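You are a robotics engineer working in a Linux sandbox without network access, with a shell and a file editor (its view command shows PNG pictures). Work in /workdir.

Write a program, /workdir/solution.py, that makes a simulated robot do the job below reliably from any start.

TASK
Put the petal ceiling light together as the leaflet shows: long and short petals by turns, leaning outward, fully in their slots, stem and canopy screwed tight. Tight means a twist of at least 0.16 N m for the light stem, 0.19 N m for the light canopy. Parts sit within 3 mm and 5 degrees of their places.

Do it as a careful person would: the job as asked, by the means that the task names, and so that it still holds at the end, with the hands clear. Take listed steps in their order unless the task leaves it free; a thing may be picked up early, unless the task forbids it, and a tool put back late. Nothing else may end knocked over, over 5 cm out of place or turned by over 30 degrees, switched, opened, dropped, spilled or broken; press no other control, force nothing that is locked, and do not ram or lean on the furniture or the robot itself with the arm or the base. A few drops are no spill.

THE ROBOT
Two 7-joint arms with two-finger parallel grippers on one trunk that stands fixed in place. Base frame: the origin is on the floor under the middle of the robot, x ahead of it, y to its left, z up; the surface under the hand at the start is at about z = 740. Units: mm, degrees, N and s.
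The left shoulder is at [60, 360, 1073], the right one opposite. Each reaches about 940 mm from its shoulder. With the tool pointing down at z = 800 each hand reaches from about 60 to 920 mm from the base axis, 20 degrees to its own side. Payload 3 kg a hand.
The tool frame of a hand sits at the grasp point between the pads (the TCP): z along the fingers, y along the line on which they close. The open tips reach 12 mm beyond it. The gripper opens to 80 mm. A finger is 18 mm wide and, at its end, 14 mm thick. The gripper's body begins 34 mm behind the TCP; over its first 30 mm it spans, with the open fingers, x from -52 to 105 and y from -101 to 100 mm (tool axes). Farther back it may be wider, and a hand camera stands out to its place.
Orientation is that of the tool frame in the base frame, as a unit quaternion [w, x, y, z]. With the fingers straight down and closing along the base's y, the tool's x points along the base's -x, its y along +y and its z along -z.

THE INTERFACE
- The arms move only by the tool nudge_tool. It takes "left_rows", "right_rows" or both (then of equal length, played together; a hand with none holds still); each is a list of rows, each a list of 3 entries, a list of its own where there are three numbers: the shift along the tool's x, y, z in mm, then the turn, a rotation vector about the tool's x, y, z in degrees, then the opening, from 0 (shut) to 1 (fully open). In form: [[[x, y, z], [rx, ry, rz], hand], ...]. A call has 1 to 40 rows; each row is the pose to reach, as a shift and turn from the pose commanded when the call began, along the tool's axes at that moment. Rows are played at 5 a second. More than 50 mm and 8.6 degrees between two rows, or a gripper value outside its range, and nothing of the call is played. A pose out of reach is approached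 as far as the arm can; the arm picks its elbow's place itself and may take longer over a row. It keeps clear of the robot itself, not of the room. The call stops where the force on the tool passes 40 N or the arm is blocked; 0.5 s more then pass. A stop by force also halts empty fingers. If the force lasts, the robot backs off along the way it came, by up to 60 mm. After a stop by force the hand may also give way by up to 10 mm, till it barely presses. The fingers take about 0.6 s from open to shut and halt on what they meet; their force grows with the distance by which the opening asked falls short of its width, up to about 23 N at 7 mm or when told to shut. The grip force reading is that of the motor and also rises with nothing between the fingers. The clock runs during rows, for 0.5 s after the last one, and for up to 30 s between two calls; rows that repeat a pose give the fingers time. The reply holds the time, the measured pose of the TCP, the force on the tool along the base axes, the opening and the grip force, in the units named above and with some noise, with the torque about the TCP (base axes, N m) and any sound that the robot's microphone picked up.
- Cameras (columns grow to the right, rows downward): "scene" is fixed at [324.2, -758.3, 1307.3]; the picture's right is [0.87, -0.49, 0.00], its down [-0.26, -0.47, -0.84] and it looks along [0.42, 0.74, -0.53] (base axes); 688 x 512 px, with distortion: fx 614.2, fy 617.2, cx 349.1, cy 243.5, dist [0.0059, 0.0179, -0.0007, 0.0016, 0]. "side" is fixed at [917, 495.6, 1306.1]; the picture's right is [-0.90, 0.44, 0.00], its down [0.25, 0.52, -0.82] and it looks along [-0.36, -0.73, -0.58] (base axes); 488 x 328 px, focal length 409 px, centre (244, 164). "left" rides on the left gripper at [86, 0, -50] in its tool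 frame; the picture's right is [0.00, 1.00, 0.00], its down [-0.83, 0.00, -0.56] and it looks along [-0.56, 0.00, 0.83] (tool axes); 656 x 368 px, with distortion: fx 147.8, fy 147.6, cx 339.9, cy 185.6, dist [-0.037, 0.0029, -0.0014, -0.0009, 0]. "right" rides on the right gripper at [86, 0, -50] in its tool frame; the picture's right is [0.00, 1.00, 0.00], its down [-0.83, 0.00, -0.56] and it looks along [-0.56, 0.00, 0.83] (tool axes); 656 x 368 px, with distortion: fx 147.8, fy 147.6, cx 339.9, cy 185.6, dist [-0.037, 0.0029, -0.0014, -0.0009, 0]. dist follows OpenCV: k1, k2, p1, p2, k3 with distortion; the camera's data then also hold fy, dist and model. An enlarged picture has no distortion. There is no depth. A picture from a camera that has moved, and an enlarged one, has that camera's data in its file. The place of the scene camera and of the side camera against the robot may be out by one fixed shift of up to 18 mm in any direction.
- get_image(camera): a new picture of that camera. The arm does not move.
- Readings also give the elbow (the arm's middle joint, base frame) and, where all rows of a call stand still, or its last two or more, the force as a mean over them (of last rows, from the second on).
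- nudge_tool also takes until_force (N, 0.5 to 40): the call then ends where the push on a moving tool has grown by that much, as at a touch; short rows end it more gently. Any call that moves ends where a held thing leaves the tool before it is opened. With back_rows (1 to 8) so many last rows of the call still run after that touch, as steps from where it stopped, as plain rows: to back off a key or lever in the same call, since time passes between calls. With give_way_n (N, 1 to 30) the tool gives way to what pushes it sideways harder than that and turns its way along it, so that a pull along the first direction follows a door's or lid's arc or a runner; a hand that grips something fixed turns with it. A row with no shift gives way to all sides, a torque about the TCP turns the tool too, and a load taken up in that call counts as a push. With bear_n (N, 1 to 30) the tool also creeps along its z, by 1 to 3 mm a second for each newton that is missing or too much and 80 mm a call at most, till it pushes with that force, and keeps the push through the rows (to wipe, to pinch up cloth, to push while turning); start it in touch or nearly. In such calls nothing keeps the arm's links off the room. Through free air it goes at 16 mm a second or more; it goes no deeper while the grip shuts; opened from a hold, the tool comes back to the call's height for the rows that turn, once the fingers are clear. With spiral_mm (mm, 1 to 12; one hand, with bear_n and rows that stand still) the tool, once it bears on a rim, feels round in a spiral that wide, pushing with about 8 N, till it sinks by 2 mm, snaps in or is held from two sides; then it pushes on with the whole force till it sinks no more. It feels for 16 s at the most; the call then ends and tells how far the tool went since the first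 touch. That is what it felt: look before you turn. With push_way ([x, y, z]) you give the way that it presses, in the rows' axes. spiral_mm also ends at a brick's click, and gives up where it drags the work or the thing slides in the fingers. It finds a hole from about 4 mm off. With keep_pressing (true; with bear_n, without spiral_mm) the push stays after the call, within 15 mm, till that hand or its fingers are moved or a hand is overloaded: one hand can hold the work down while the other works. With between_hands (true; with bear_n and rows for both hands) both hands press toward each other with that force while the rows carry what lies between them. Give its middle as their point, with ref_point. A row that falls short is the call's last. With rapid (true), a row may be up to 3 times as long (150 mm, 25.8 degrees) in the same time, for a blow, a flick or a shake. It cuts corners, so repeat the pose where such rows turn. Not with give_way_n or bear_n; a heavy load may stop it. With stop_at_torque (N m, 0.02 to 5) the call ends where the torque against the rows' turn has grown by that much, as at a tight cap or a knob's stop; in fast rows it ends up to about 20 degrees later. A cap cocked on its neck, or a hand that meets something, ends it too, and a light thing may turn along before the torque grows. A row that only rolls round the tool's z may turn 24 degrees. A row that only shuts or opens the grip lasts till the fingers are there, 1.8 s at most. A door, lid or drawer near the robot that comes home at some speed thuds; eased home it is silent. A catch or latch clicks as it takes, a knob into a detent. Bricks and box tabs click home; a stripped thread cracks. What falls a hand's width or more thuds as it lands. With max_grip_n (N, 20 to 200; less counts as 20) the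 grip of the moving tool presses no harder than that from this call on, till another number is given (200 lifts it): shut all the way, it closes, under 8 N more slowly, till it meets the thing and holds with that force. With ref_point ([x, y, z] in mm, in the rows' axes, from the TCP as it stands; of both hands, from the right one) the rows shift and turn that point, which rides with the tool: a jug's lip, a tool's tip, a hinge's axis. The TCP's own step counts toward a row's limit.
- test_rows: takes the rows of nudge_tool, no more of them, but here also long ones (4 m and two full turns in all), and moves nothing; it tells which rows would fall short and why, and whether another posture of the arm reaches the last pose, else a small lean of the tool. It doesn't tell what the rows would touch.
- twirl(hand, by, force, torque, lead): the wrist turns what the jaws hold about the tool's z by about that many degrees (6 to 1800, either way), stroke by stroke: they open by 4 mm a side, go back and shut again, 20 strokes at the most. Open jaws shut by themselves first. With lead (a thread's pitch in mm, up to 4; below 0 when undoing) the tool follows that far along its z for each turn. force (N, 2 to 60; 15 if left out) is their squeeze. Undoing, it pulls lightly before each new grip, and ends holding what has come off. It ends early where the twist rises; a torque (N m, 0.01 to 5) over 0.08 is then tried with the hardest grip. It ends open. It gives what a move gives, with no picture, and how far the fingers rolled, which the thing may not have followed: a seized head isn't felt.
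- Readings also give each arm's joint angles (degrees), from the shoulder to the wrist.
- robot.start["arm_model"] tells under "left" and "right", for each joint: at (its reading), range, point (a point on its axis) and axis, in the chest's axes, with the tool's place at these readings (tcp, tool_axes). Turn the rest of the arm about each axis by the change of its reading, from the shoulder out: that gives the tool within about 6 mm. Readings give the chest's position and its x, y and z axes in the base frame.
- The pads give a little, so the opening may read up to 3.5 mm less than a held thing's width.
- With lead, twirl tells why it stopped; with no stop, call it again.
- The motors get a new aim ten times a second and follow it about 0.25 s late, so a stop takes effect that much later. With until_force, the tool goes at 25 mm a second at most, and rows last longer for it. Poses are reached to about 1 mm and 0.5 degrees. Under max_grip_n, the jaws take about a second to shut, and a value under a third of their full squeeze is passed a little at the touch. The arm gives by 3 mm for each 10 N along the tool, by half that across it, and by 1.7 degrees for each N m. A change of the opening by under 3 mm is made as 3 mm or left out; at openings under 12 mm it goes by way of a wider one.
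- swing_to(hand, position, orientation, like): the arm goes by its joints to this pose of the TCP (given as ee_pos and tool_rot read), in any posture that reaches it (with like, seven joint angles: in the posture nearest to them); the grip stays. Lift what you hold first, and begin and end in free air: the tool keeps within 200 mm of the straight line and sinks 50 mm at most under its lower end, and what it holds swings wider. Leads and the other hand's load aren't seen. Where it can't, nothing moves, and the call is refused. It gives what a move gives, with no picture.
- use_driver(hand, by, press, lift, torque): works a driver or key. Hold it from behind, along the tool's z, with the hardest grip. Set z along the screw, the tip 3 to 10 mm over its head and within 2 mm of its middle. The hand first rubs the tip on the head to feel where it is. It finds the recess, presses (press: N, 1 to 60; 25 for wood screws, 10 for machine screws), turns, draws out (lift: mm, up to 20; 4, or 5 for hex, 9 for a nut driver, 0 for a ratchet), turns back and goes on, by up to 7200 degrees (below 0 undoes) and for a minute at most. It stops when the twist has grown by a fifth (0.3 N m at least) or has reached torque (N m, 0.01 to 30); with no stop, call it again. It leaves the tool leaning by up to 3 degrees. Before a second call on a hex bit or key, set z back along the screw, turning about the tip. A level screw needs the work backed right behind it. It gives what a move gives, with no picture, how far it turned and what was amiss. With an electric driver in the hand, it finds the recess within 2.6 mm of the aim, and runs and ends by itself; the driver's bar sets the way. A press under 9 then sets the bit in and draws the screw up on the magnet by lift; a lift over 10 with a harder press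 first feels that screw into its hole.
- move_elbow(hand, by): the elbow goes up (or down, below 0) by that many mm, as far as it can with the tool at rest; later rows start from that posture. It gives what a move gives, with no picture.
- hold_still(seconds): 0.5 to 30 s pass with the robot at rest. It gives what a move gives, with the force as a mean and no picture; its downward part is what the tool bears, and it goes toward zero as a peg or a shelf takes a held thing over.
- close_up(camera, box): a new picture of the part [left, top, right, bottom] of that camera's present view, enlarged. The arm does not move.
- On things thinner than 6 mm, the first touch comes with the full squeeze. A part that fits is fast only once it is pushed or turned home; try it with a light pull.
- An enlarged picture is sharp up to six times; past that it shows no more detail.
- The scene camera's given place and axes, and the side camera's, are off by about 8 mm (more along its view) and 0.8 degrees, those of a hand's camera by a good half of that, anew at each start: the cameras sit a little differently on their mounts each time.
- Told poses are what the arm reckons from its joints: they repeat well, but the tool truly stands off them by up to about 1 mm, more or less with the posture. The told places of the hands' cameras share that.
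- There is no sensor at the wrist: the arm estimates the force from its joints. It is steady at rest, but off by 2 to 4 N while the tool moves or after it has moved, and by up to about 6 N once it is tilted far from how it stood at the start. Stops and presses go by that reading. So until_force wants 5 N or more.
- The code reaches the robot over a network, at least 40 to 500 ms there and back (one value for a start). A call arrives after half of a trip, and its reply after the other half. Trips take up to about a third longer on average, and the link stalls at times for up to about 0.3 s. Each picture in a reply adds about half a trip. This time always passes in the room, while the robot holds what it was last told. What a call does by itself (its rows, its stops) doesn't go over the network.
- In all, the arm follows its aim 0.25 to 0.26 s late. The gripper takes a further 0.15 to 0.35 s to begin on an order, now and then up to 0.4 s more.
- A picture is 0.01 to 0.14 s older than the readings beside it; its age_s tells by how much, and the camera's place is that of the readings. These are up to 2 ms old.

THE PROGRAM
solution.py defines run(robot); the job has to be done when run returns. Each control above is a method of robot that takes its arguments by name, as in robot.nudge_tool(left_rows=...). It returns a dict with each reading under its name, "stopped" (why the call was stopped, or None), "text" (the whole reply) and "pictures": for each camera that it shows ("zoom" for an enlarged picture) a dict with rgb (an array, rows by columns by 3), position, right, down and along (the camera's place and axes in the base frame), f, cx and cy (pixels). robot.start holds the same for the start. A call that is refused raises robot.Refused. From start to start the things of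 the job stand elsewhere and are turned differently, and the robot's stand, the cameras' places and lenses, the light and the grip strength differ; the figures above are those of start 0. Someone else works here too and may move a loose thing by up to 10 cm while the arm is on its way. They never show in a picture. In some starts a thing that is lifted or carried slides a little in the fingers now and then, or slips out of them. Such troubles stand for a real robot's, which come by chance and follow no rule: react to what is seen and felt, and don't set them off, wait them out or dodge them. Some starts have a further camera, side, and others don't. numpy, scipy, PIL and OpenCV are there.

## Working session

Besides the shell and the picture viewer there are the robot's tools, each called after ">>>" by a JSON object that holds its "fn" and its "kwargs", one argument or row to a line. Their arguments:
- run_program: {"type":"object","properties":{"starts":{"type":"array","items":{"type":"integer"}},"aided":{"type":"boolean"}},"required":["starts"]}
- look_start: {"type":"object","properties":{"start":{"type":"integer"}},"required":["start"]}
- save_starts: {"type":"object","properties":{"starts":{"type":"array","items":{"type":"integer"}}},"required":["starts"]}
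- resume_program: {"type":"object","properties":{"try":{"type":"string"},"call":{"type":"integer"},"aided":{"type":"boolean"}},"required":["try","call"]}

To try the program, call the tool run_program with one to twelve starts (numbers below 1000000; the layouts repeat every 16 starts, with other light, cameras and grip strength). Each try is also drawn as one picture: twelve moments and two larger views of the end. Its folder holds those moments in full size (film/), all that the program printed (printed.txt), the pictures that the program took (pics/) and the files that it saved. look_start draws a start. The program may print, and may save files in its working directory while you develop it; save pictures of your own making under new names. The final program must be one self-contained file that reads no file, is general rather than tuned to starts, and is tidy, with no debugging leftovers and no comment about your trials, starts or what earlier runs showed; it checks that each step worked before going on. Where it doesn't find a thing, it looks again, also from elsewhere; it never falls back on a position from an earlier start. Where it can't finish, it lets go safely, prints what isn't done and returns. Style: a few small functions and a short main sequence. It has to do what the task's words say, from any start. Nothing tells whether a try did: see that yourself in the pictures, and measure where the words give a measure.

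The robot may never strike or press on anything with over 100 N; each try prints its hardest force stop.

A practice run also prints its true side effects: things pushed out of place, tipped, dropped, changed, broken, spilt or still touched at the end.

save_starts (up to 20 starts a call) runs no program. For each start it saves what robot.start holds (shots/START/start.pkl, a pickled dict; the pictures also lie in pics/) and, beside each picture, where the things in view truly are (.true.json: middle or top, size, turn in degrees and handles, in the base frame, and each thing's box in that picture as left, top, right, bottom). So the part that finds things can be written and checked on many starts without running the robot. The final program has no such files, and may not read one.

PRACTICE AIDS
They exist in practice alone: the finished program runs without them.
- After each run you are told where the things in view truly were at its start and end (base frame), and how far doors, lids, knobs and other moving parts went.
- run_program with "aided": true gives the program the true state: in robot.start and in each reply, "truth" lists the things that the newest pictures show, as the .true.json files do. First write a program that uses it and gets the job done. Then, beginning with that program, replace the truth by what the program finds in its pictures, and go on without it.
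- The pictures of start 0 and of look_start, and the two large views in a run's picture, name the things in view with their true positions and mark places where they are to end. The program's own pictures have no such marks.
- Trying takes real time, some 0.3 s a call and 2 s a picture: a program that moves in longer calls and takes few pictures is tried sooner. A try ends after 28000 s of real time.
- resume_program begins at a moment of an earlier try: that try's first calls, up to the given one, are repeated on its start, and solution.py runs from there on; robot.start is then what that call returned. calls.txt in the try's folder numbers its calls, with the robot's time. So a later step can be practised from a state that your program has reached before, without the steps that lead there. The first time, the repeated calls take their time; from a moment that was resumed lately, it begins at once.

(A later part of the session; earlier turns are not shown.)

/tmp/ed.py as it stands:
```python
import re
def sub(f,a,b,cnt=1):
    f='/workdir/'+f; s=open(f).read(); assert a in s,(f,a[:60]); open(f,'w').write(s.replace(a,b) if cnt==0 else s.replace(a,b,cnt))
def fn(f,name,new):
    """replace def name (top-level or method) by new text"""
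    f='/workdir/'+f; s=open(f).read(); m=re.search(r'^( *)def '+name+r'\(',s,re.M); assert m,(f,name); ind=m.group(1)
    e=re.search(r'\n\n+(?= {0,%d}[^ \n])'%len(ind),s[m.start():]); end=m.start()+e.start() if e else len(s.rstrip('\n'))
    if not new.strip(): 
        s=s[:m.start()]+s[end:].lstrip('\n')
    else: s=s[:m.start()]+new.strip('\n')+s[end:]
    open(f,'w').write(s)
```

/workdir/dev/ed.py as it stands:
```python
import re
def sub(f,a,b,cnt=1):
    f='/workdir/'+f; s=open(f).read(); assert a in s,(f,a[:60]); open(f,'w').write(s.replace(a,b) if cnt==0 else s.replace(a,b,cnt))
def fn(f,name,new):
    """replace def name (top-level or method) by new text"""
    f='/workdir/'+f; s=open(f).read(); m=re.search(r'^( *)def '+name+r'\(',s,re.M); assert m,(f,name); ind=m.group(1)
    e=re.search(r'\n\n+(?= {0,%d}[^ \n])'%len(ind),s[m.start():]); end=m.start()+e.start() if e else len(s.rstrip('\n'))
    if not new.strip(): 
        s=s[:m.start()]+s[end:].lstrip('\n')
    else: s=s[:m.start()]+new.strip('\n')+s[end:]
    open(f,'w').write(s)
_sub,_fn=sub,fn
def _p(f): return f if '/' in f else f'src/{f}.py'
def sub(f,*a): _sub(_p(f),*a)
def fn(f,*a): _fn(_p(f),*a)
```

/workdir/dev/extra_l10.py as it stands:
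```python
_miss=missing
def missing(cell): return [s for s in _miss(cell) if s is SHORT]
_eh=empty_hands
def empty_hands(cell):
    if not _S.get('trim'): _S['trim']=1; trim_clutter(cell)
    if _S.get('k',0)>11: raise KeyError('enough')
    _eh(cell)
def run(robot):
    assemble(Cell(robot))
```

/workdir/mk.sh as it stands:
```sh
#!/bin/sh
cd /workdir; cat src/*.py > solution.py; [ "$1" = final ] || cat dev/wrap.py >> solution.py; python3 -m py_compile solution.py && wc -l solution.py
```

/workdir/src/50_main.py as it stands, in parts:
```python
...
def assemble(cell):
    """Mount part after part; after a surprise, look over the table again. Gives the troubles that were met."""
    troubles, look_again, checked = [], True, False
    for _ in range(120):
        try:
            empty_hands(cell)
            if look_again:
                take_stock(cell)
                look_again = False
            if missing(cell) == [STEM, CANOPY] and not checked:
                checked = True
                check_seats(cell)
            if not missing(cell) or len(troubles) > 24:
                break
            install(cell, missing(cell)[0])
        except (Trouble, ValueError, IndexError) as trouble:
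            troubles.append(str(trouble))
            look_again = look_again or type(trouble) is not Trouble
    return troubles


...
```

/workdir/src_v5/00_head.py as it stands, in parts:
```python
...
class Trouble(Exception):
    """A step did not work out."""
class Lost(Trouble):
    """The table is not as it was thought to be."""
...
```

```bash
cd /workdir && cat src/45_handling.py src/35_looking.py
```

```text
# ---------------------------------------------------------------- handling the parts

WAYS = np.array([spin[:3, 0] for spin in spins(15)])


def pick(cell, arm, thing, views):
    """Take a thing that the views have just shown and lift it clear; gives the grasp.

    A petal that lies awkwardly is only slid to a better place; then there is no grasp.
    """
    cost, grasp = very_best_grasp(cell, arm, thing)
    lying = thing.shape in PETALS and thing.pose[2, 2] < 0.9
    plan = plan_drag(cell, arm, thing, cost) if lying and cost > AWKWARD else None
    if plan:
        return drag(cell, arm, thing, views, plan)
    if grasp is None:
        raise Trouble(f"no grasp is free on the {thing.shape.name}")
    arm.set_opening(grasp.opening)
    arm.travel(thing.pose @ grasp.tool @ shift(z=-APPROACH))
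    confirm(cell, arm, thing, views)
    goal = thing.pose @ grasp.tool
    goal = shift(z=max(0, 0.8 - hand_height(goal, grasp.opening))) @ goal
    thing.tried.append(goal[:3, 3])
    arm.move(goal @ shift(z=-18), within=0.5)
    if arm.touch(goal, step=2) > 3:
        arm.move(goal @ shift(z=-APPROACH))
        raise Lost(f"something is in the way of the {thing.shape.name}")
    arm.set_opening(0)
    if arm.gap < max(0.6, grasp.width - 6):
        arm.set_opening(grasp.opening)
        arm.back_off(APPROACH)
        raise Trouble(f"the {thing.shape.name} slipped from between the fingers")
    arm.take(thing)
    lift(cell, arm)
    look_at_held(cell, arm)
    return grasp


def drawn_aside(arm, obstacles):
    """The tool's pose with the held thing a little way from under the edges of what it lies against."""
    slides = shifts(np.r_[[(0, 0, 0)], 8 * WAYS] + 1.5 * UP)
    swept = np.vstack([moved(arm.held.pose, arm.held.shape.probe) + rise * UP for rise in (0, 8, 16, 24)])
    crowding = (ramp(obstacles.tree.query(moved(slides, swept), distance_upper_bound=11)[0], 10, 0) ** 2).sum(1)
    room = arm.room(obstacles, slides @ arm.tool)
    crowding[1:] += np.where(room[1:] > min(room[0], 1.2) - 0.1, 1, np.inf)
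    return slides[crowding.argmin()] @ arm.tool


def lift(cell, arm):
    """Bring what has just been taken out of its slot, or off the table, and then into the open."""
    obstacles, upright = cell.obstacles(arm, but=arm.held), arm.held.pose[2, 2] > 0.9
    if not upright:
        arm.move(drawn_aside(arm, obstacles), step=2, within=2)
    arm.move(shift(z=24 if upright else 6) @ arm.tool, step=3)
    arm.move(arm.way_out(obstacles, arm.tool), step=8)


def let_go(arm, distance=50):
    arm.held = None
    arm.set_opening(max(arm.gap + 12, 22))
    arm.back_off(distance)


def meeting_pose(cell, giver, grasp):
    """Where to hold a part so that the other hand can take it with a grasp; None if there is no such pose."""
    taker, hold, turns = giver.other, inverse(giver.grip), Rotation.random(5000, random_state=0)
    poses = many_poses(np.zeros((5000, 3)), turns) @ shift(*-(hold[:3, 3] + grasp.tool[:3, 3]) / 2)
    giving, taking = (poses @ hold)[:, :3, 2], (poses @ grasp.tool)[:, :3, 2]
    slant = 3 * np.maximum(giving[:, 2], taking[:, 2]) + giver.side * (giving - taking)[:, 1]
    places = np.array(list(itertools.product((480, 560), range(-200, 201, 100), (900, 960, 1020))))
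    order = np.argsort(slant)[:40]
    poses = np.concatenate([shift(*place) @ poses[order] for place in places])
    over_hub = ramp(length(places[:, :2] - cell.hub.pose[:2, 3]), 220, 80)
    costs = np.add.outer(over_hub + (places[:, 2] - 900) / 150, slant[order]).ravel()
    stages = [(giver, hold), (giver, hold @ shift(z=-50)), (taker, grasp.tool)]
    stages += [(taker, grasp.tool @ step) for step in COMING_IN[:2]]
    strains, postures = zip(*(arm.strain(poses @ tool) for arm, tool in stages))
    costs += np.max(strains[:2], 0) + np.max(strains[2:], 0)
    obstacles = cell.obstacles(but=giver.held)
    for k in np.argsort(costs)[:min(200, np.isfinite(costs).sum())]:
        rooms = [obstacles.room_for(arm.kinematics, joints[k:k + 1], poses[k:k + 1] @ tool, 60)[0]
                 for (arm, tool), joints in zip(stages, postures)]
        balls = [arm_balls(stages[n][0].kinematics, postures[n][k:k + 1])[0] for n in (0, 2)]
        if min(*rooms, obstacles.room_at(moved(poses[k], giver.held.shape.probe))) > 20 and \
                length(balls[0][:, None] - balls[1]).min() > 2 * ARM_RADIUS + 30:
            return poses[k]
    return None


def plan_hand_over(cell, giver):
    """A grasp for the other hand, final or else one that leads on to a final one, and where to meet."""
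    thing, hold = giver.held, inverse(giver.grip)
    direct, onward = (sorted(final_grasps(cell, arm, thing), key=lambda grasp: grasp.cost)
                      for arm in (giver.other, giver))
    grasps = [grasp for grasp in direct if not onward or grasp.cost < onward[0].cost + 3]
    grasps += [grasp for grasp in grasps_of(thing.shape)[:900] if not grasp.final]
    if thing.shape not in PETALS:
        grasps = [grasp._replace(tool=spin @ grasp.tool) for grasp in grasps for spin in spins(45)]
    useful = (grasp for grasp in beside(thing.shape, hold, giver.gap, grasps)
              if grasp.final or not onward or any(beside(thing.shape, grasp.tool, grasp.width, onward, 9)))
    for grasp in itertools.islice(useful, 12):
        where = meeting_pose(cell, giver, grasp)
        if where is not None:
            return grasp, where
    raise Trouble(f"the {thing.shape.name} cannot be passed to the other hand")


def meet(cell, giver, grasp, where):
    """Hold the part out and bring the other hand up to it; tells whether it sits as was thought."""
    thing, taker, views = giver.held, giver.other, []
    giver.travel(where @ inverse(giver.grip))
    look_at_held(cell, giver)
    taker.set_opening(grasp.opening)
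    for step in COMING_IN:
        if len(views) > 1 and length(((thing.pose - where) @ grasp.tool)[:3] * (0, 0, 60, 1)).max() > 18:
            return False
        (taker.move if step is COMING_IN[-1] else taker.travel)(thing.pose @ grasp.tool @ step)
        views.append(taker.picture_of(thing, -step[2, 3] / 3))
        if len(views) > 1 and not look_at_held(cell, giver, views[-3:]):
            raise Trouble(f"the {thing.shape.name} is not seen in the {giver.name} hand")
    return True


def take_over(giver, grasp):
    thing, taker = giver.held, giver.other
    goal = thing.pose @ grasp.tool
    taker.move(goal @ shift(z=-18), within=0.5)
    taker.touch(goal, force=8, step=3)
    taker.set_opening(0)
    if taker.gap < max(0.6, grasp.width - 5):
        let_go(taker, 100)
        raise Trouble(f"the {taker.name} hand missed the {thing.shape.name}")
    taker.take(thing)
    let_go(giver)


def hand_over(cell, giver):
    """Pass the part to the other hand; gives that hand and its grasp."""
    for _ in range(4):
        grasp, where = plan_hand_over(cell, giver)
        try:
            if meet(cell, giver, grasp, where):
                take_over(giver, grasp)
                giver.park()
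                look_at_held(cell, giver.other)
                return giver.other, grasp
        except Trouble:
            if not giver.held:
                raise
            giver.shunned.append(where @ inverse(giver.grip))
        giver.other.park()
    raise Trouble(f"the {giver.held.shape.name} could not be passed on")


def stances(arm):
    """Ways to rest the held thing on the table: upright if it is round, else as low as the hand allows."""
    shape = arm.held.shape
    turns = np.concatenate([[np.eye(4), pose(axes=arm.held.pose[:3, :3])],
                            many_poses(np.zeros((4000, 3)), Rotation.random(4000, random_state=0))])
    middles, lowest = moved(turns, shape.middle[None])[:, 0], moved(turns, shape.vertices)[..., 2].min(1)
    turns[:, :3, 3] = -np.c_[middles[:, :2], lowest]
    heights = middles[:, 2] - lowest
    heights[0] *= shape in PETALS
    tools = shift(z=TABLE) @ turns @ inverse(arm.grip)
    possible = (tools[:, 2, 2] < -0.5) & (hand_height(tools, arm.gap + 12) > 0.5)
    return [turns[k] for k in np.argsort(heights) if possible[k]]


def set_down(cell, arm):
    """Put what is held on a free spot away from the hub, within reach of an arm that can mount it."""
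    thing, obstacles = arm.held, cell.obstacles(arm, but=arm.held)
    taker = min((arm, arm.other), key=lambda each: not final_grasps(cell, each, thing))
    spots = np.array(list(itertools.product(range(400, 741, 20), range(-500, 401, 20), [TABLE])))
    free = Obstacles(obstacles.points[obstacles.points[:, 2] < 1000] * (1, 1, 0)).tree.query(spots * (1, 1, 0))[0]
    costs = 4 * ramp(free, 130, 30) + length(spots - (540, 150 * taker.side, TABLE)) / 200
    costs += taker.strain(np.array([shift(*spot + 190 * UP) @ downward() for spot in spots]))[0].clip(0, 20)
    costs += arm.strain(np.array([shift(*spot + 100 * UP) @ downward() for spot in spots]))[0].clip(0, 20)
    costs += 4 * ramp(length(spots - cell.hub.pose[:3, 3]), 290, 200)
    for stance in stances(arm)[:4]:
        tools = np.array([shift(*spot) @ spin @ stance @ inverse(arm.grip)
                          for spot in spots[np.argsort(costs)[:30]] for spin in spins(30)])
        strain, joints = arm.strain(tools)
        room = arm.room(obstacles, shift(z=10) @ tools, joints)
        strain += np.where(room > 9, np.repeat(np.sort(costs)[:30], 12), np.inf) + length(joints - arm.joints) / 300
        if np.isfinite(strain.min()):
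            goal = tools[strain.argmin()]
            arm.travel(shift(z=50) @ goal)
            arm.move(shift(z=10) @ goal, within=0.5)
            arm.touch(shift(z=-6) @ goal, force=5, step=1)
            return let_go(arm, APPROACH)
    raise Trouble(f"there is no place for the {thing.shape.name}")


# ---------------------------------------------------------------- looking

STANDING = [shift(z=height) for height in (0, 8, 22)]
# Shape, how many there are, the height up to which it is searched for, and how it may stand.
SOUGHT = [(HUB, 1, 40, spins(6, 36)), (RACK, 2, 35, spins(6, 180)), (BOARD, 1, 20, spins(6, 180)),
          (LEAFLET, 2, 25, [shift(-15)]), (RING, 1, 70, STANDING), (STEM, 1, 160, STANDING),
          (CANOPY, 1, 70, STANDING), (SHORT, 5, 135, None), (LONG, 5, 170, None)]


def survey(cell):
    """Pictures of the whole table from both hands, each time from somewhat other places."""
    views, offset = [], np.array([(0, 0, 0), (-25, 60, 10), (-10, -60, -15)][cell.surveys % 3])
    cell.surveys += 1
    for arm, lanes in zip(cell.arms, ((-480, -300, -120), (380, 210, 40))):
        arm.other.park()
        stations, own = [(330, 1100, -20, 170), (500, 1100, -15, 170), (650, 1075, 0, 145)], []
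        for y in lanes:
            for x, z, pitch, row in stations:
                arm.travel(shift(*offset + (x, y, z)) @ downward(0, pitch) @ shift(*-arm.mount[:3, 3]))
                own.append(arm.picture([170, row - 97, 510, row + 97]))
            stations.reverse()
        arm.camera.learn_table_colour(own)
        views += own
    return views


def over_hub(cell, arm, height, yaw):
    """A pose within reach that looks down on the hub, turned by about a yaw from the line of the arm."""
    x, y = cell.hub.pose[:2, 3] - arm.kinematics.points[0, :2]
    changes = np.array(list(itertools.product(range(-90, 91, 30), range(-60, 61, 15), (0, -15, 15))))
    middle = shift(*cell.hub.pose[:2, 3], TABLE + height) @ turn(z=np.degrees(np.arctan2(y, x)))
    tools = np.array([middle @ shift(out) @ downward(arm.side * yaw + by, pitch) for out, by, pitch in changes])
    strain, joints = arm.strain(tools)
    tight = arm.room(cell.obstacles(arm), tools, joints) < 10
    return tools[np.argmin(strain / 2 + length(changes / (40, 30, 15)) + 100 * tight)]


def learn_camera(cell, arm, survey_views):
    """Find how the camera sits on its mount, by turning the hand over the hub."""
    hub, views, yaws = cell.hub, [], [90, 0, -90, -180]
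    arm.other.park()
    for height in (250, 145):
        for yaw in yaws:
            arm.travel(over_hub(cell, arm, height, yaw))
            views.append(arm.picture_of(hub, 18))
        yaws.reverse()
    views += best_views([view for view in survey_views if view.camera is arm.camera], HUB, hub.pose, 4)
    where = calibrate(arm.camera, hub.pose, views, (12, 12, 9, 7, 5, 4, 3, 2))
    where, _ = best_fit(HUB, [where @ change for change in look_alikes(HUB)], views[3:6], UPRIGHT)
    where = calibrate(arm.camera, where, views, (2, 1, 0.6, 0.6))
    if fit(HUB, where, views[:8], (1,), UPRIGHT)[1] < 0.6:
        arm.camera.offset = np.eye(4)
        raise Lost("the hub is not where it was seen")
    cell.put(hub, where)
    arm.camera.learnt = True


def find_hub(cell, views):
    """Search each camera's views apart, as the cameras may not agree yet."""
    _, _, height, stances = SOUGHT[0]
    for arm in cell.arms:
        own = [view for view in views if view.camera is arm.camera]
        for where in search(HUB, own, 1, height, stances):
            yield fit(HUB, where, best_views(own, HUB, where, 6), (2,), UPRIGHT)[1], where


def still_there(cell, thing, views):
    views = best_views(views, thing.shape, thing.pose, 6)
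    where, support = cell.refit(thing, views, leeway=FREE if thing.shape in PARTS else standing(thing.shape))
    if thing.seat is None and thing.shape is not HUB:
        thing.pose = settled(thing.shape, where)
    if thing.shape in PETALS and (thing.seat is None or not cell.mounted(STEM)):
        return support > 0.45 and fill(thing.shape, where, views) > 1
    return support > 0.45 or thing.seat is not None


def take_stock(cell):
    """Look over the whole table and bring all that is known of it up to date."""
    views = survey(cell)
    if not all(arm.camera.learnt for arm in cell.arms):
        cell.things = [Thing(HUB, where) for _, where in sorted(find_hub(cell, views), key=lambda pair: pair[0])[-1:]]
        for arm in reversed(cell.arms):
            learn_camera(cell, arm, views)
    identify(cell, views)
    trim_clutter(cell)


def search_among(solids, shape, views, count, height, stances=None):
    """Search the views for a shape, leaving out the known things that look like it."""
    alike = [solid for solid in solids if look_the_same(solid[0], shape)]
    found = search(shape, [view.among(solids).without(alike) for view in views], count, height, stances)
    return [settled(shape, where) for where in found]


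def identify(cell, views):
    """Forget what is no longer where it was, and search for what is missing."""
    cell.things = [thing for thing in cell.things if still_there(cell, thing, views)]
    if not cell.of(HUB):
        cell.things = [thing for thing in cell.things if thing.seat is None]
    for shape, count, height, stances in SOUGHT:
        for seat in free_seats(cell, shape)[:2 * count] if shape in PARTS and cell.of(HUB) else []:
            thing = Thing(shape, cell.hub.pose @ seat)
            known = any(apart(shape, thing.pose, other.pose) < 8 for other in cell.of(shape))
            if len(cell.of(shape)) < count and not known and still_there(cell, thing, views):
                cell.things += [thing] * at_seat(cell, thing)
        for ways in [stances] + [None] * (shape in ROUND):
            if len(cell.of(shape)) < count:
                found = search_among(cell.solids(), shape, views, count - len(cell.of(shape)), height, ways)
                cell.things += [Thing(shape, where) for where in found]
    cell.clutter = find_clutter(views, cell.solids())


def trim_clutter(cell):
    """The survey sees far things from one side, so that they seem too tall; look back at them from beyond."""
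    for lane, height in zip(range(-480, 481, 80), itertools.cycle((1040, 980))):
        arm, (x, y, z) = cell.arms[lane > 0], cell.clutter.T
        if ((x > 700) & (abs(y - lane) < 100) & (z > TABLE + 50)).any():
            arm.other.park()
            tools = np.array([shift(out, lane, height) @ downward(180, -20) @ shift(*-arm.mount[:3, 3])
                              for out in range(920, 700, -20)])
            strain, joints = arm.strain(tools)
            for tool in tools[(strain < 1.5) & (arm.room(cell.obstacles(arm), tools, joints) > 20)][:1]:
                arm.travel(tool)
                cell.clutter = carved(cell.clutter, arm.picture([190, 40, 490, 260]), cell.solids())


def look_the_same(one, other):
    colours = {one.colour, other.colour}
    return len(colours) == 1 or colours in ({"canopy", "brass"}, {"canopy", "white"})


def views_of(cell, arm, thing, count=2, margin=15):
    """Pictures of a thing from well different sides."""
    middle, sights, views = moved(thing.pose, thing.shape.middle), [], []
    back = shift(z=-90 - 0.8 * thing.shape.radius)
    tools = np.array([shift(*middle + (0, 0, rise)) @ downward(yaw, pitch) @ back
                      for yaw in range(0, 360, 15) for pitch in (-20, 0, 15, 30) for rise in (0, 60)])
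    strain, joints = arm.strain(tools)
    room = cell.obstacles(arm).room_for(arm.kinematics, joints, tools, arm.gap)
    eyes = (tools @ arm.mount)[:, :3, 3]
    lines = middle + np.linspace(0.15, 0.8, 12)[:, None] * (eyes - middle)[:, None]
    blocked = ramp(cell.obstacles(arm, but=thing).room_at(lines), 20, 5)
    cost = np.where(room > 15, strain + 2 * blocked + length(eyes - middle) / 100, np.inf)
    for _ in range(count):
        alike = sum(5 * ramp(unit(eyes - middle) @ sight, 0.7, 1) for sight in sights)
        best = np.argmin(cost + alike + length(joints - arm.joints) / 150)
        if np.isinf(cost[best]):
            raise Trouble(f"the {thing.shape.name} cannot be looked at")
        arm.travel(tools[best])
        sights.append(unit(eyes[best] - middle))
        views.append(arm.picture_of(thing, margin))
    return views


def settled(shape, where):
    """A fitted pose as it can be: not in the table. The ring has two like ends; the stem cannot stand on its stud."""
    where = shift(z=max(0, TABLE - moved(where, shape.vertices)[:, 2].min())) @ where
    if where[:3, 2] @ (-0.3, 0, 1) < {RING: 0, STEM: -0.6}.get(shape, -np.inf):
        return where @ shift(z=RING_HEIGHT if shape is RING else STEM_HEIGHT - STUD) @ turn(x=180)
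    return where


def locate(cell, thing, views):
    """Bring a thing's pose up to date. If it fits badly, the views are searched for how else it may lie."""
    where, support = cell.refit(thing, views, look_alikes(thing.shape))
    for found in search_among(cell.solids(but=thing), thing.shape, views, 1, 170) if support < 0.7 else []:
        found, found_support = cell.refit(thing, views, [inverse(thing.pose) @ found])
        if found_support > max(0.65, support + 0.1):
            where, support = found, found_support
    if support < 0.45:
        cell.things.remove(thing)
        raise Lost(f"the {thing.shape.name} is not where it was")
    thing.pose = settled(thing.shape, where)


def confirm(cell, arm, thing, views):
    """Take a last look at a thing before touching it."""
    last, before = arm.picture_of(thing), thing.pose
    where, support = cell.refit(thing, [last], leeway=ONE_EYED, enough=0.5)
    in_sight = last.among(cell.solids(but=thing)).shows(moved(before, thing.shape.probe)).mean() > 0.3
    if in_sight and (support < 0.3 or shifted(thing.shape, before, where) > 6):
        raise Lost(f"the {thing.shape.name} has been moved")
    where, support = cell.refit(thing, views + [last], enough=0.6)
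    if support < 0.4 or shifted(thing.shape, before, where) > 6:
        raise Lost(f"the {thing.shape.name} lies otherwise than was thought")
    thing.pose = where


def locate_hub(cell, arm, views=()):
    """Bring the hub's pose up to date. Once its slots are filled, the petals tell how it is turned."""
    hub, petals = cell.hub, cell.mounted(SHORT) + cell.mounted(LONG)
    views, leeway = [arm.picture_of(hub, 8), *views], LEVEL
    if len(petals) == len(SLOTS):
        wide = [arm.picture_of(hub, 70).among([solid for solid in cell.solids() if solid[0] in SCREWED])]
        changes = [hub.pose @ turn(z=angle) @ inverse(hub.pose) for angle in np.arange(-24, 12, 0.5)]
        change = max(changes, key=lambda change: sum(fill(each.shape, change @ each.pose, wide) for each in petals))
        cell.put(hub, change @ hub.pose)
        leeway = LEVEL[:5] + (0.001,)
    where, support = cell.refit(hub, views, leeway=leeway)
    if support < 0.4:
        raise Lost("the hub is not where it was")
    cell.put(hub, where)


SLIDES = [(0, 0, 0, 0, 9, 0), (0, 0, 0, 12, 0, 0), (0, 0, 7, 0, 0, 0), (0, 0, 0, 0, 0, 15), (0, 0, 0, 0, 20, 0),
          (0, 0, 0, 26, 0, 0), (0, 0, 0, 0, 32, 0), (0, 0, 0, 0, 45, 0)]


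def look_at_held(cell, arm, views=None):
    """Find how the thing sits in the hand, also when it has slid or turned there; tells whether it was seen."""
    if arm.gap < 0.6:
        arm.lose()
    thing, leeway = arm.held, FREE if views else ONE_EYED
    where, support = cell.refit(thing, views or [arm.picture_of(thing, 10)], leeway=leeway)
    if support < 0.62:
        slides = [untwist(sign * np.array(slide)) for slide in SLIDES for sign in (1, -1)]
        changes = [inverse(arm.grip) @ slide @ arm.grip for slide in slides]
        views = views or [arm.picture_of(thing, 45)]
        slid, slid_support = cell.refit(thing, views, changes, leeway, 0.7)
        before, after = (sum(len(outline(view, thing.shape, at)[0]) for view in views) for at in (thing.pose, slid))
        if slid_support > max(0.55, support + 0.15) and after > 0.6 * before and fill(thing.shape, slid, views) > 0.1:
            where, support = slid, slid_support
    if support > 0.42:
        arm.hold(where)
    return support > 0.42
```

```bash
cd /workdir && cat src/30_arm.py && awk 'length>120{print FILENAME": "FNR}' src/*.py
```

```text
# ---------------------------------------------------------------- the arms

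class Arm:
    """One arm with its camera. `grip` is the pose of the held thing in the tool frame."""

    def __init__(self, cell, name):
        start = cell.readings
        self.cell, self.name, self.side = cell, name, 1 if name == "left" else -1
        chest = pose(start["chest position"], np.transpose(start["chest axes"]))
        self.kinematics = Kinematics(start["arm_model"][name], chest)
        self.camera, self.lens = Camera(name), start["pictures"][name]
        self.mount = inverse(self.tool) @ told_pose(self.lens)
        self.rest = shift(310, 570 * self.side, 1090) @ downward()
        self.skin_at_rest = arm_skin(self.kinematics, self.kinematics.solve(self.rest)[0][0], self.rest, 80)
        self.opening, self.held, self.grip, self.shunned = 80.0, None, None, []

    @property
    def tool(self):
        w, x, y, z = self.cell.readings[self.name + "_tool_rot"]
        return pose(self.cell.readings[self.name + "_ee_pos"], Rotation.from_quat([x, y, z, w]).as_matrix())

    @property
    def joints(self):
        return np.array(self.cell.readings[self.name + "_joint angles"])

    @property
    def gap(self):
        return self.cell.readings[self.name + "_finger_gap"]

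    @property
    def is_shut(self):
        return self.opening == 0

    @property
    def other(self):
        return next(arm for arm in self.cell.arms if arm is not self)

    def hold(self, where):
        """Note that the held thing is at this pose now."""
        self.held.pose, self.grip = where, inverse(self.tool) @ where

    def take(self, thing):
        self.held = thing
        self.hold(thing.pose)

    def play(self, steps, **options):
        """Play rows of shifts and turns; gives why they were stopped, if they were."""
        rows = [[list(map(float, step[:3])), list(map(float, step[3:])), self.opening / 80] for step in steps]
        stopped = self.cell.call("nudge_tool", **{self.name + "_rows": rows}, **options)["stopped"]
        if stopped and self.held and "left the tool" in stopped:
            self.lose()
        return stopped

    def lose(self):
        thing, self.held = self.held, None
        thing.pose = shift(z=min(0, TABLE + 30 - moved(thing.pose, thing.shape.vertices)[:, 2].min())) @ thing.pose
        raise Lost(f"the {thing.shape.name} is not in the {self.name} hand")

    def set_opening(self, opening):
        self.opening = min(float(opening), 80.0)
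        self.play(np.zeros((2, 6)))

    def follow(self, tools):
        """Go through poses that are a row apart; tells whether the arm could."""
        for part in (tools[first:first + 20] for first in range(0, len(tools), 20)):
            stopped = self.play([twist(inverse(self.tool) @ tool) for tool in part])
            if stopped:
                raise Lost(f"the {self.name} arm was stopped: {stopped}")
            if self.off(part[-1]) > 10:
                return False
        return True

    def off(self, goal):
        """How far the tool is from a pose; a degree counts as three millimetres."""
        way = twist(inverse(self.tool) @ goal)
        return max(length(way[:3]), 3 * length(way[3:]))

    def fall_short(self, goal):
        self.shunned.append(goal)
        raise Trouble(f"the {self.name} arm falls short")

    def move(self, goal, step=15.0, within=1.5):
        """Go straight to a pose nearby."""
        for _ in range(3):
            way = twist(inverse(self.tool) @ goal)
            if length(way[3:]) > 25:
                raise Trouble(f"the {self.name} hand would have to turn too far in a tight spot")
            if max(length(way[:3]), length(way[3:])) < within:
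                return
            self.follow([self.tool @ untwist(part) for part in parts_of(way, step)])
        if self.off(goal) > 5:
            self.fall_short(goal)

    def touch(self, goal, force=6.0, step=1.5):
        """Go slowly towards a pose till something is met twice in one place; gives the way that is left."""
        for _ in range(4):
            before = self.tool
            stopped = self.play(parts_of(twist(inverse(before) @ goal), step), until_force=force)
            if not stopped or length(self.tool[:3, 3] - before[:3, 3]) < 1:
                break
        return length(self.tool[:3, 3] - goal[:3, 3])

    def back_off(self, distance):
        self.move(self.tool @ shift(z=-distance))

    def raised(self, tool, height):
        """A pose brought up to a height, and a little nearer to the shoulder."""
        rise = height - tool[2, 3]
        inwards = unit((self.kinematics.points[0] - tool[:3, 3]) * (1, 1, 0))
        return shift(*rise * (UP + 0.3 * inwards * (length(tool[:2, 3]) > 550))) @ tool

    def way_through(self, stops):
        """Postures and poses, a row apart, that lead through the stops by even joint motion."""
        corners, reached = self.kinematics.solve([self.tool] + stops)
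        if not reached[1:].all():
            return [], []
        corners[0, 6] -= 360 * round((corners[0, 6] - self.joints[6]) / 360)
        joints = np.vstack([np.linspace(a, b, 400) for a, b in zip(corners, corners[1:])])
        tools = self.kinematics.forward(joints)[0]
        off = twist(inverse(tools[0]) @ self.tool)
        tools[:400] = tools[:400] @ [untwist(off * part) for part in np.linspace(1, 0, 400)]
        changes = np.diff(tools, axis=0)
        turns = np.degrees(np.linalg.norm(changes[:, :3, :3], axis=(1, 2)) / 2 ** 0.5)
        rows = np.cumsum(np.maximum(length(changes[:, :3, 3]) / 22, turns / 5.5))
        chosen = np.searchsorted(rows, np.linspace(0, rows[-1], int(rows[-1]) + 2))
        return joints[chosen], np.concatenate([tools[chosen[:-1]], [stops[-1]]])

    def room(self, obstacles, tools, joints=None, gap=None):
        """How far the arm and what it holds are from the nearest obstacle, for many poses."""
        joints, reached = self.kinematics.solve(tools) if joints is None else (joints, True)
        room = obstacles.room_for(self.kinematics, joints, tools, self.gap if gap is None else gap)
        if self.held:
            room = np.minimum(room, obstacles.room_at(moved(tools @ self.grip, self.held.shape.probe)))
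        return np.where(reached, room, -np.inf)

    def way_out(self, obstacles, tool):
        """The pose with the most room that can be reached from a tight spot by a straight shift."""
        ways = np.array([UP] + [moved(spin @ turn(y=lean), UP) for lean in (30, 60, 85) for spin in spins(30)])
        spans = np.array([0, 8, 16, 28, 42, 60, 80, 105, 130])
        tools = np.array([[shift(*span * way) @ tool for span in spans] for way in ways])
        rooms = np.array([self.room(obstacles, line) for line in tools]).clip(-20)
        worst = np.minimum(np.minimum.accumulate(rooms, axis=1), min(rooms[0, 0], 8))
        worth = rooms + 3 * worst + 17 * np.minimum(worst, 2.5) + np.outer(0.04 * ways[:, 2] - 0.02, spans)
        return tools.reshape(-1, 4, 4)[worth.argmax()]

    def route(self, goal):
        """A clear way to a pose: over the things, and first out of tight spots, if need be."""
        obstacles, first, last = self.cell.obstacles(self, but=self.held), [self.tool], [goal]
        for widening, wanted in ((0.15, 16), (0.1, 16), (0.03, 10), (0, 4)):
            for height in (0, 860, 930, 1000, 1070, 1140):
                over = [self.raised(end, height) for end in (first[-1], last[0]) if end[2, 3] < height]
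                joints, tools = self.way_through(first[1:] + over + last)
                if len(tools):
                    room = self.room(obstacles, tools, joints)
                    near = np.min([room[k] + widening * length(tools[:, :3, 3] - tools[k, :3, 3]) for k in (0, -1)], 0)
                    if (room >= np.minimum(near, wanted) - 1.5).all() and room[-1] > 2:
                        return tools[1:]
            first, last = first + [self.way_out(obstacles, first[-1])], [self.way_out(obstacles, last[0])] + last
        self.shunned.append(goal)
        self.move(first[1], step=8)
        raise Lost(f"the {self.name} arm has no clear way")

    def keep_elbow_up(self):
        """The elbow creeps outward as the arm goes to and fro, but the routes count on its usual place."""
        usual = self.kinematics.forward(self.kinematics.solve(self.tool)[0])[1][0, 3]
        if usual[2] - self.cell.readings[self.name + "_elbow"][2] > 10:
            with contextlib.suppress(Trouble):
                self.cell.call("move_elbow", hand=self.name, by=150)

    def follow_route(self, goal):
        """Tells whether the arm could go all the way."""
        tools = self.route(goal)
        for part in np.array_split(tools, len(tools) // 14 + 1):
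            if not self.follow(part):
                return False
            self.keep_elbow_up()
        return True

    def unwind(self):
        """Go up into free air and take the usual posture there."""
        self.follow_route(shift(520, 400 * self.side, 1170) @ downward())
        if self.tool[2, 3] > 1080:
            readings, like = self.cell.readings, self.kinematics.solve(self.tool)[0][0].tolist()
            with contextlib.suppress(Trouble):
                self.cell.call("swing_to", hand=self.name, position=readings[self.name + "_ee_pos"],
                               orientation=readings[self.name + "_tool_rot"], like=like)

    def travel(self, goal):
        """Go to a pose by a clear way. A shoulder that has turned over would soon be at a joint's end."""
        if abs(self.joints[[0, 2]]).max() > 110 or not self.follow_route(goal):
            self.unwind()
            if not self.follow_route(goal):
                self.fall_short(goal)
        self.move(goal, within=3)

    def park(self):
        if length(self.tool[:3, 3] - self.rest[:3, 3]) > 10:
            self.travel(self.rest)

    def picture(self, box):
        reply = self.cell.call("close_up", camera=self.name, box=[int(edge) for edge in box])
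        own = hand_solids(self.tool, self.gap)[:3]
        return View(self.camera, reply["pictures"]["zoom"]).among(own + hand_solids(self.other.tool, self.other.gap))

    def picture_of(self, thing, margin=12.0):
        """An enlarged picture of a thing with a margin of so many mm."""
        points = moved(thing.pose, thing.shape.probe)[:, None] + margin * np.r_[np.eye(3), -np.eye(3)]
        seen = moved(inverse(self.tool @ self.mount @ self.camera.offset), points.reshape(-1, 3))
        slopes = np.clip(seen[:, :2] / np.maximum(seen[:, 2:], 10), -1.3, 1.3)
        pixels = slopes * (1 + self.lens["dist"][0] * (slopes ** 2).sum(1, keepdims=True)) * self.lens["f"]
        pixels += (self.lens["cx"], self.lens["cy"])
        size = np.array(self.lens["rgb"].shape[1::-1])
        middle, half = (pixels.min(0) + pixels.max(0)) / 2, np.maximum(np.ptp(pixels, axis=0) / 2, 35)
        return self.picture([*np.clip(middle - half, 0, size - 40), *np.clip(middle + half, 40, size)])

    def strain(self, tools):
        """How awkward poses are for this arm, endless where out of reach, and the postures for them.

        Poses like those that have given trouble count as awkward too.
        """
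        joints, reached = self.kinematics.solve(tools)
        spare = np.minimum(joints - self.kinematics.low, self.kinematics.high - joints)
        stretched = ramp(joints[:, 3], 76, 42)
        strain = ramp(spare, 25, 0).sum(1) + stretched + (length(joints[:, :6] - Kinematics.REST) / 130) ** 2
        for tool in self.shunned:
            alike = (tools[..., :3, :3] * tool[:3, :3]).sum((-1, -2))
            strain += 5 * ramp(length(tools[..., :3, 3] - tool[:3, 3]), 110, 40) * ramp(alike, 2.2, 2.8)
        return np.where(reached, strain, np.inf), joints


def parts_of(way, step):
    """A shift and turn in growing parts, no more than a step apart."""
    count = int(max(length(way[:3]) / step, length(way[3:]) / 5)) + 1
    return np.outer(np.linspace(0, 1, min(count, 40) + 1)[1:], way)


# ---------------------------------------------------------------- what is on the table

class Thing:
    """A thing with its pose; `seat` is its place on the hub once it has been seen to sit there.

    `misfits` counts how often an arm has held it as planned and yet could not get it to a seat.
    """

    def __init__(self, shape, where):
        self.shape, self.pose, self.seat = shape, where, None
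        self.tried, self.attempts, self.misfits = [], collections.Counter(), collections.Counter()

    def misgivings(self, places):
        """The cost of touching it again at places where that has been tried before."""
        return 3.0 * (length(places[:, None] - np.reshape(self.tried, (-1, 3))) < 15).sum(1)

    def solids(self):
        return [(shape, self.pose) for shape in [self.shape] + {HUB: [POST], LEAFLET: [FOOT]}.get(self.shape, [])]


class Cell:
    """The robot, its latest readings and what is known of the table."""

    def __init__(self, robot):
        self.robot, self.readings = robot, dict(robot.start)
        self.things, self.clutter, self.surveys = [], np.zeros((0, 3)), 0
        self.arms = [Arm(self, name) for name in HANDS]

    def call(self, control, **arguments):
        try:
            reply = getattr(self.robot, control)(**arguments)
        except self.robot.Refused as refusal:
            raise Trouble(f"{control} was refused: {refusal}") from refusal
        self.readings.update(reply)
        for arm in self.arms:
            if arm.held:
                arm.held.pose = arm.tool @ arm.grip
        return reply

    def of(self, shape):
        return [thing for thing in self.things if thing.shape is shape]

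    def mounted(self, shape=None):
        return [thing for thing in self.things if thing.seat is not None and shape in (None, thing.shape)]

    @property
    def hub(self):
        if not self.of(HUB):
            raise Trouble("the hub is not to be seen")
        return self.of(HUB)[0]

    def put(self, thing, where):
        """Note a thing's new pose; what sits on the hub goes along with it."""
        change = where @ inverse(thing.pose)
        for each in [thing] + (self.mounted() if thing.shape is HUB else []):
            each.pose = change @ each.pose

    def solids(self, but=None):
        return [solid for thing in self.things for solid in thing.solids() if thing is not but or solid[0] is POST]

    def obstacles(self, arm=None, but=None, more=()):
        """The arms' bases, all that is on the table, and the other arm if an arm is named."""
        bases = [(ARM_BASE, shift(*each.kinematics.points[0, :2])) for each in self.arms]
        points = [skin_of(self.solids(but) + bases), self.clutter, *more]
        if arm:
            points.append(arm_skin(arm.other.kinematics, arm.other.joints, arm.other.tool, arm.other.gap))
        return Obstacles(np.vstack(points))

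    def refit(self, thing, views, changes=(np.eye(4),), leeway=FREE, enough=SURE):
        """A thing's pose and its support in views, starting from changes of its known pose."""
        views = [view.among(self.solids(but=thing)) for view in views]
        return best_fit(thing.shape, [thing.pose @ change for change in changes], views, leeway, enough)
```

```bash
cd /workdir && grep -n "except\|suppress" src/*.py | grep -v "^src/50" ; cd dev && cat > p.py <<'EOF'
from ed import *
sub('30_arm','raise Trouble("the hub is not to be seen")','raise Lost("the hub is not to be seen")')
sub('50_main','for _ in range(120):','for _ in range(64):')
sub('50_main','except (Trouble, ValueError, IndexError) as trouble:','except (Trouble, ValueError, LookupError, cv2.error) as trouble:')
EOF
python3 p.py; cd ..; grep -n "KeyError\|raise " dev/wrap.py; ./mk.sh; cp -r src src_v6
```

```text
src/30_arm.py:167:            with contextlib.suppress(Trouble):
src/30_arm.py:184:            with contextlib.suppress(Trouble):
src/30_arm.py:268:        except self.robot.Refused as refusal:
src/45_handling.py:147:        except Trouble:
54:    if len(_S['tr'])>13: raise KeyError('too many')
2413 solution.py
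```

```bash
cd /workdir && sed -i 's/KeyError/RuntimeError/g' dev/wrap.py dev/extra_l10.py && grep -n "RuntimeError" dev/wrap.py && sed -n 50,100p dev/wrap.py && ./mk.sh && python3 -c "import solution" && echo ok
```

```text
54:    if len(_S['tr'])>13: raise RuntimeError('too many')
    Exception.__init__(self,*a); L('TROUBLE',type(self).__name__,*a,'@',' '.join(f.name for f in _tb.extract_stack()[-9:-1] if f.name not in('g','run','_run','<module>'))); _S['tr'].append(f'{_S["n"]}:{a[0][:60]}')
    if 'falls short' in a[0]:
        m=next(x for x in _S['cell'].arms if x.name in a[0]); g=m.shunned[-1]; L('   short',g[:3,3],g[:3,2],twist(inverse(m.tool)@g),m.joints,m.kinematics.solve(g)[0][0],[l for l in _S['cell'].readings['text'].split('\n') if not l.startswith(('left_','right_','time','chest'))])
    c=_S['cell']; _p.dump(dict(things=[(t.shape.name,t.pose,t.seat) for t in c.things],clutter=c.clutter.astype(np.float32),readings={k:v for k,v in c.readings.items() if k not in('pictures',)},arms=[(c.things.index(a.held) if a.held in c.things else None,a.grip,a.opening,a.shunned,a.camera.offset,a.camera.table_colour) for a in c.arms],goal=_S.get('goal')),open(f'st/T{_S["n"]}.pkl','wb'))
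    if len(_S['tr'])>13: raise RuntimeError('too many')
Trouble.__init__=_tinit
_wrap(Arm,'travel',None,lambda a,g:_S.update(goal=g))
def _overlay(r,st,cell,thing,views,*a,**k):
    where,sup=r; _S['sup']=sup
    if len(views)>3 or not views: return
    if sup<.62: _p.dump(dict(shape=thing.shape.name,guess=thing.pose,where=where,sup=sup,solids=[(s.name,P) for s,P in cell.solids(but=thing)],views=[(v.rgb,v.told,v.focal,v.centre,v.nearness.astype(np.float16),v.camera.offset,v.camera.table_colour) for v in views]),open(f'st/F{_S["n"]}.pkl','wb'))
    ims=[]
    for v in views:
        im=v.rgb[...,::-1].copy(); v=v.among(cell.solids(but=thing))
        for u in v.project(outline(v,thing.shape,where)[0]): cv2.circle(im,tuple((u*16).astype(int)),10,(255,255,0),-1,cv2.LINE_AA,4)
        ims.append(cv2.resize(im,(int(im.shape[1]*400/im.shape[0]),400)))
    im=np.hstack(ims); cv2.putText(im,f'{_S["n"]} {sup:.2f}',(4,18),0,.6,(0,255,255),2); cv2.imwrite(f'o/{_S["n"]:04d}_{thing.shape.name[:2]}.jpg',im)
_wrap(Cell,'refit',_overlay)
def _d(t,P): return twist(inverse(P@shift(*t.shape.middle))@t.pose@shift(*t.shape.middle))
_wrap(None,'locate',lambda r,P,c,t,v:L('  locate',_nm(t),_d(t,P),f's{_S["sup"]:.2f}'+_terr(t)),lambda c,t,v:t.pose)
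_wrap(None,'look_at_held',lambda r,P,c,a,v=None:L('  held',a.name,len(v or []),r,_d(a.held,P),f's{_S["sup"]:.2f} gap{a.gap}'+_terr(a.held)),lambda c,a,v=None:a.held.pose)
_wrap(None,'learn_camera',lambda r,s,c,a,v:L('camera',a.name,twist(a.camera.offset).round(2).tolist(),twist(c.hub.pose),_terr(c.hub)))
_wrap(None,'install',lambda r,s,c,sh:L('done',[(s.name[:2],len(c.mounted(s))) for s in PARTS],f'cpu{_t.process_time():.0f}'),lambda c,sh:(_dump(c),L('INSTALL',sh.name),_S.update(k=_S.get('k',0)+1),1/(_S['k']<50)))
_wrap(None,'choose',lambda r,s,c,sh:L(' chose',r[0].__name__,_nm(r[2]),r[1].name))
def _g(g,P): T=P@g.tool; return f"{'F' if g.final else ''}w{g.width:.0f}/{g.opening:.0f}@{g.tool[2,3]:.0f} tilt{np.degrees(np.arccos(-T[2,2])):.0f} c{g.cost:.1f}"
_wrap(None,'very_best_grasp',lambda r,s,c,a,t:r[1] and L(' grasp',_g(r[1],t.pose),f'{r[0]:.1f}'))
_wrap(None,'plan_hand_over',lambda r,s,c,a:L(' meet',_g(r[0],r[1]),r[1][:3,3],'giver',(r[1]@inverse(a.grip))[:3,2],'taker',(r[1]@r[0].tool)[:3,2]))
_wrap(Arm,'take',lambda r,s,a,t:L('  closed',a.name,a.gap,a.cell.readings[a.name+'_contact_force']))
_wrap(Arm,'touch',lambda r,s,a,goal,**k:L('  touch left',twist(inverse(goal)@a.tool)[:3],a.cell.readings[a.name+'_contact_force']))
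_wrap(None,'line_up',lambda r,s,c,a,seat:(_S.update(seat=seat),L('  lined',*off_seat(c,a.held,seat))))
_wrap(None,'insert',lambda r,s,c,a:L(' inserted',*off_seat(c,a.held,_S['seat']),twist(_S['seat'])[5].round()))
_wrap(None,'set_down',None,lambda c,a:L(' set_down',_nm(a.held)))
def _yaws(c):
    T=c.readings.get('truth') or []
    return ' '.join(f"{x['name'].split()[-1][:3]}{x.get('yaw',0):.0f}" for x in T if any(k in x['name'] for k in('hub','stem','canopy')))
_wrap(None,'locate_hub',lambda r,P,c,a,v=():L('  locate hub',twist(inverse(P)@c.hub.pose)[[0,1,5]],f'yaw{twist(c.hub.pose)[5]:.1f} s{_S["sup"]:.2f}',(_yaws(c),a.cell.readings[a.name+'_torque'][2],a.cell.readings[a.name+'_contact_force']) if len(c.mounted())>10 else ''),lambda c,a,v=():c.hub.pose)
_wrap(None,'hub_follows',lambda r,s,c,a,*k:L('  hub_follows',r,twist(inverse(s)@c.hub.pose),a.tool[:3,3],a.cell.readings[a.name+'_torque']),lambda c,a,*k:c.hub.pose)
_wrap(None,'seat_under',lambda r,s,c,t,*u:r is not None and not u and L('  seat',*off_seat(c,t,r)))
_wrap(None,'plan_drag',lambda r,s,c,a,t,lim:L(' plan_drag',a.name,_nm(t),f'{lim:.1f}',t.pose[2,:3].round(2).tolist(),*([r.way[:2],'open',r.opening,'at',r.spot,r.tool[:3,2],'swing',twist(r.poses[0]@inverse(t.pose))[5].round()] if r else [None])))
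_wrap(None,'drawn_aside',lambda r,s,a,o:length(r[:2,3]-a.tool[:2,3])>1 and L('  aside',r[:2,3]-a.tool[:2,3]))
_wrap(Arm,'unwind',lambda r,j,a:L(' UNWIND',a.name,j,a.joints),lambda a:a.joints)
_wrap(None,'drag',lambda r,P,c,a,t,*k:L('  dragged',moved(t.pose,t.shape.middle)-moved(P,t.shape.middle),twist(t.pose@inverse(P))[3:].round(),f's{_S["sup"]:.2f}'+_terr(t)),lambda c,a,t,*k:t.pose)
def _guard(name):
    f=globals()[name]
    def g(*a,**k):
        try: return f(*a,**k)
        except (ValueError,IndexError): L('TROUBLE BUG',_tb.format_exc()); _S['tr'].append(f'{_S["n"]}:BUG'); raise
    globals()[name]=g
for _n in('install','take_stock','empty_hands','check_seats'): _guard(_n)
def _chk(r,st,c,t,v,*a,**k):
    if 'check_seats' in [f.name for f in _tb.extract_stack()[-4:]] and t.seat is not None: L('  check',t.shape.name,*off_seat(c,Thing(t.shape,r[0]),t.seat),f's{r[1]:.2f}')
2413 solution.py
ok
```

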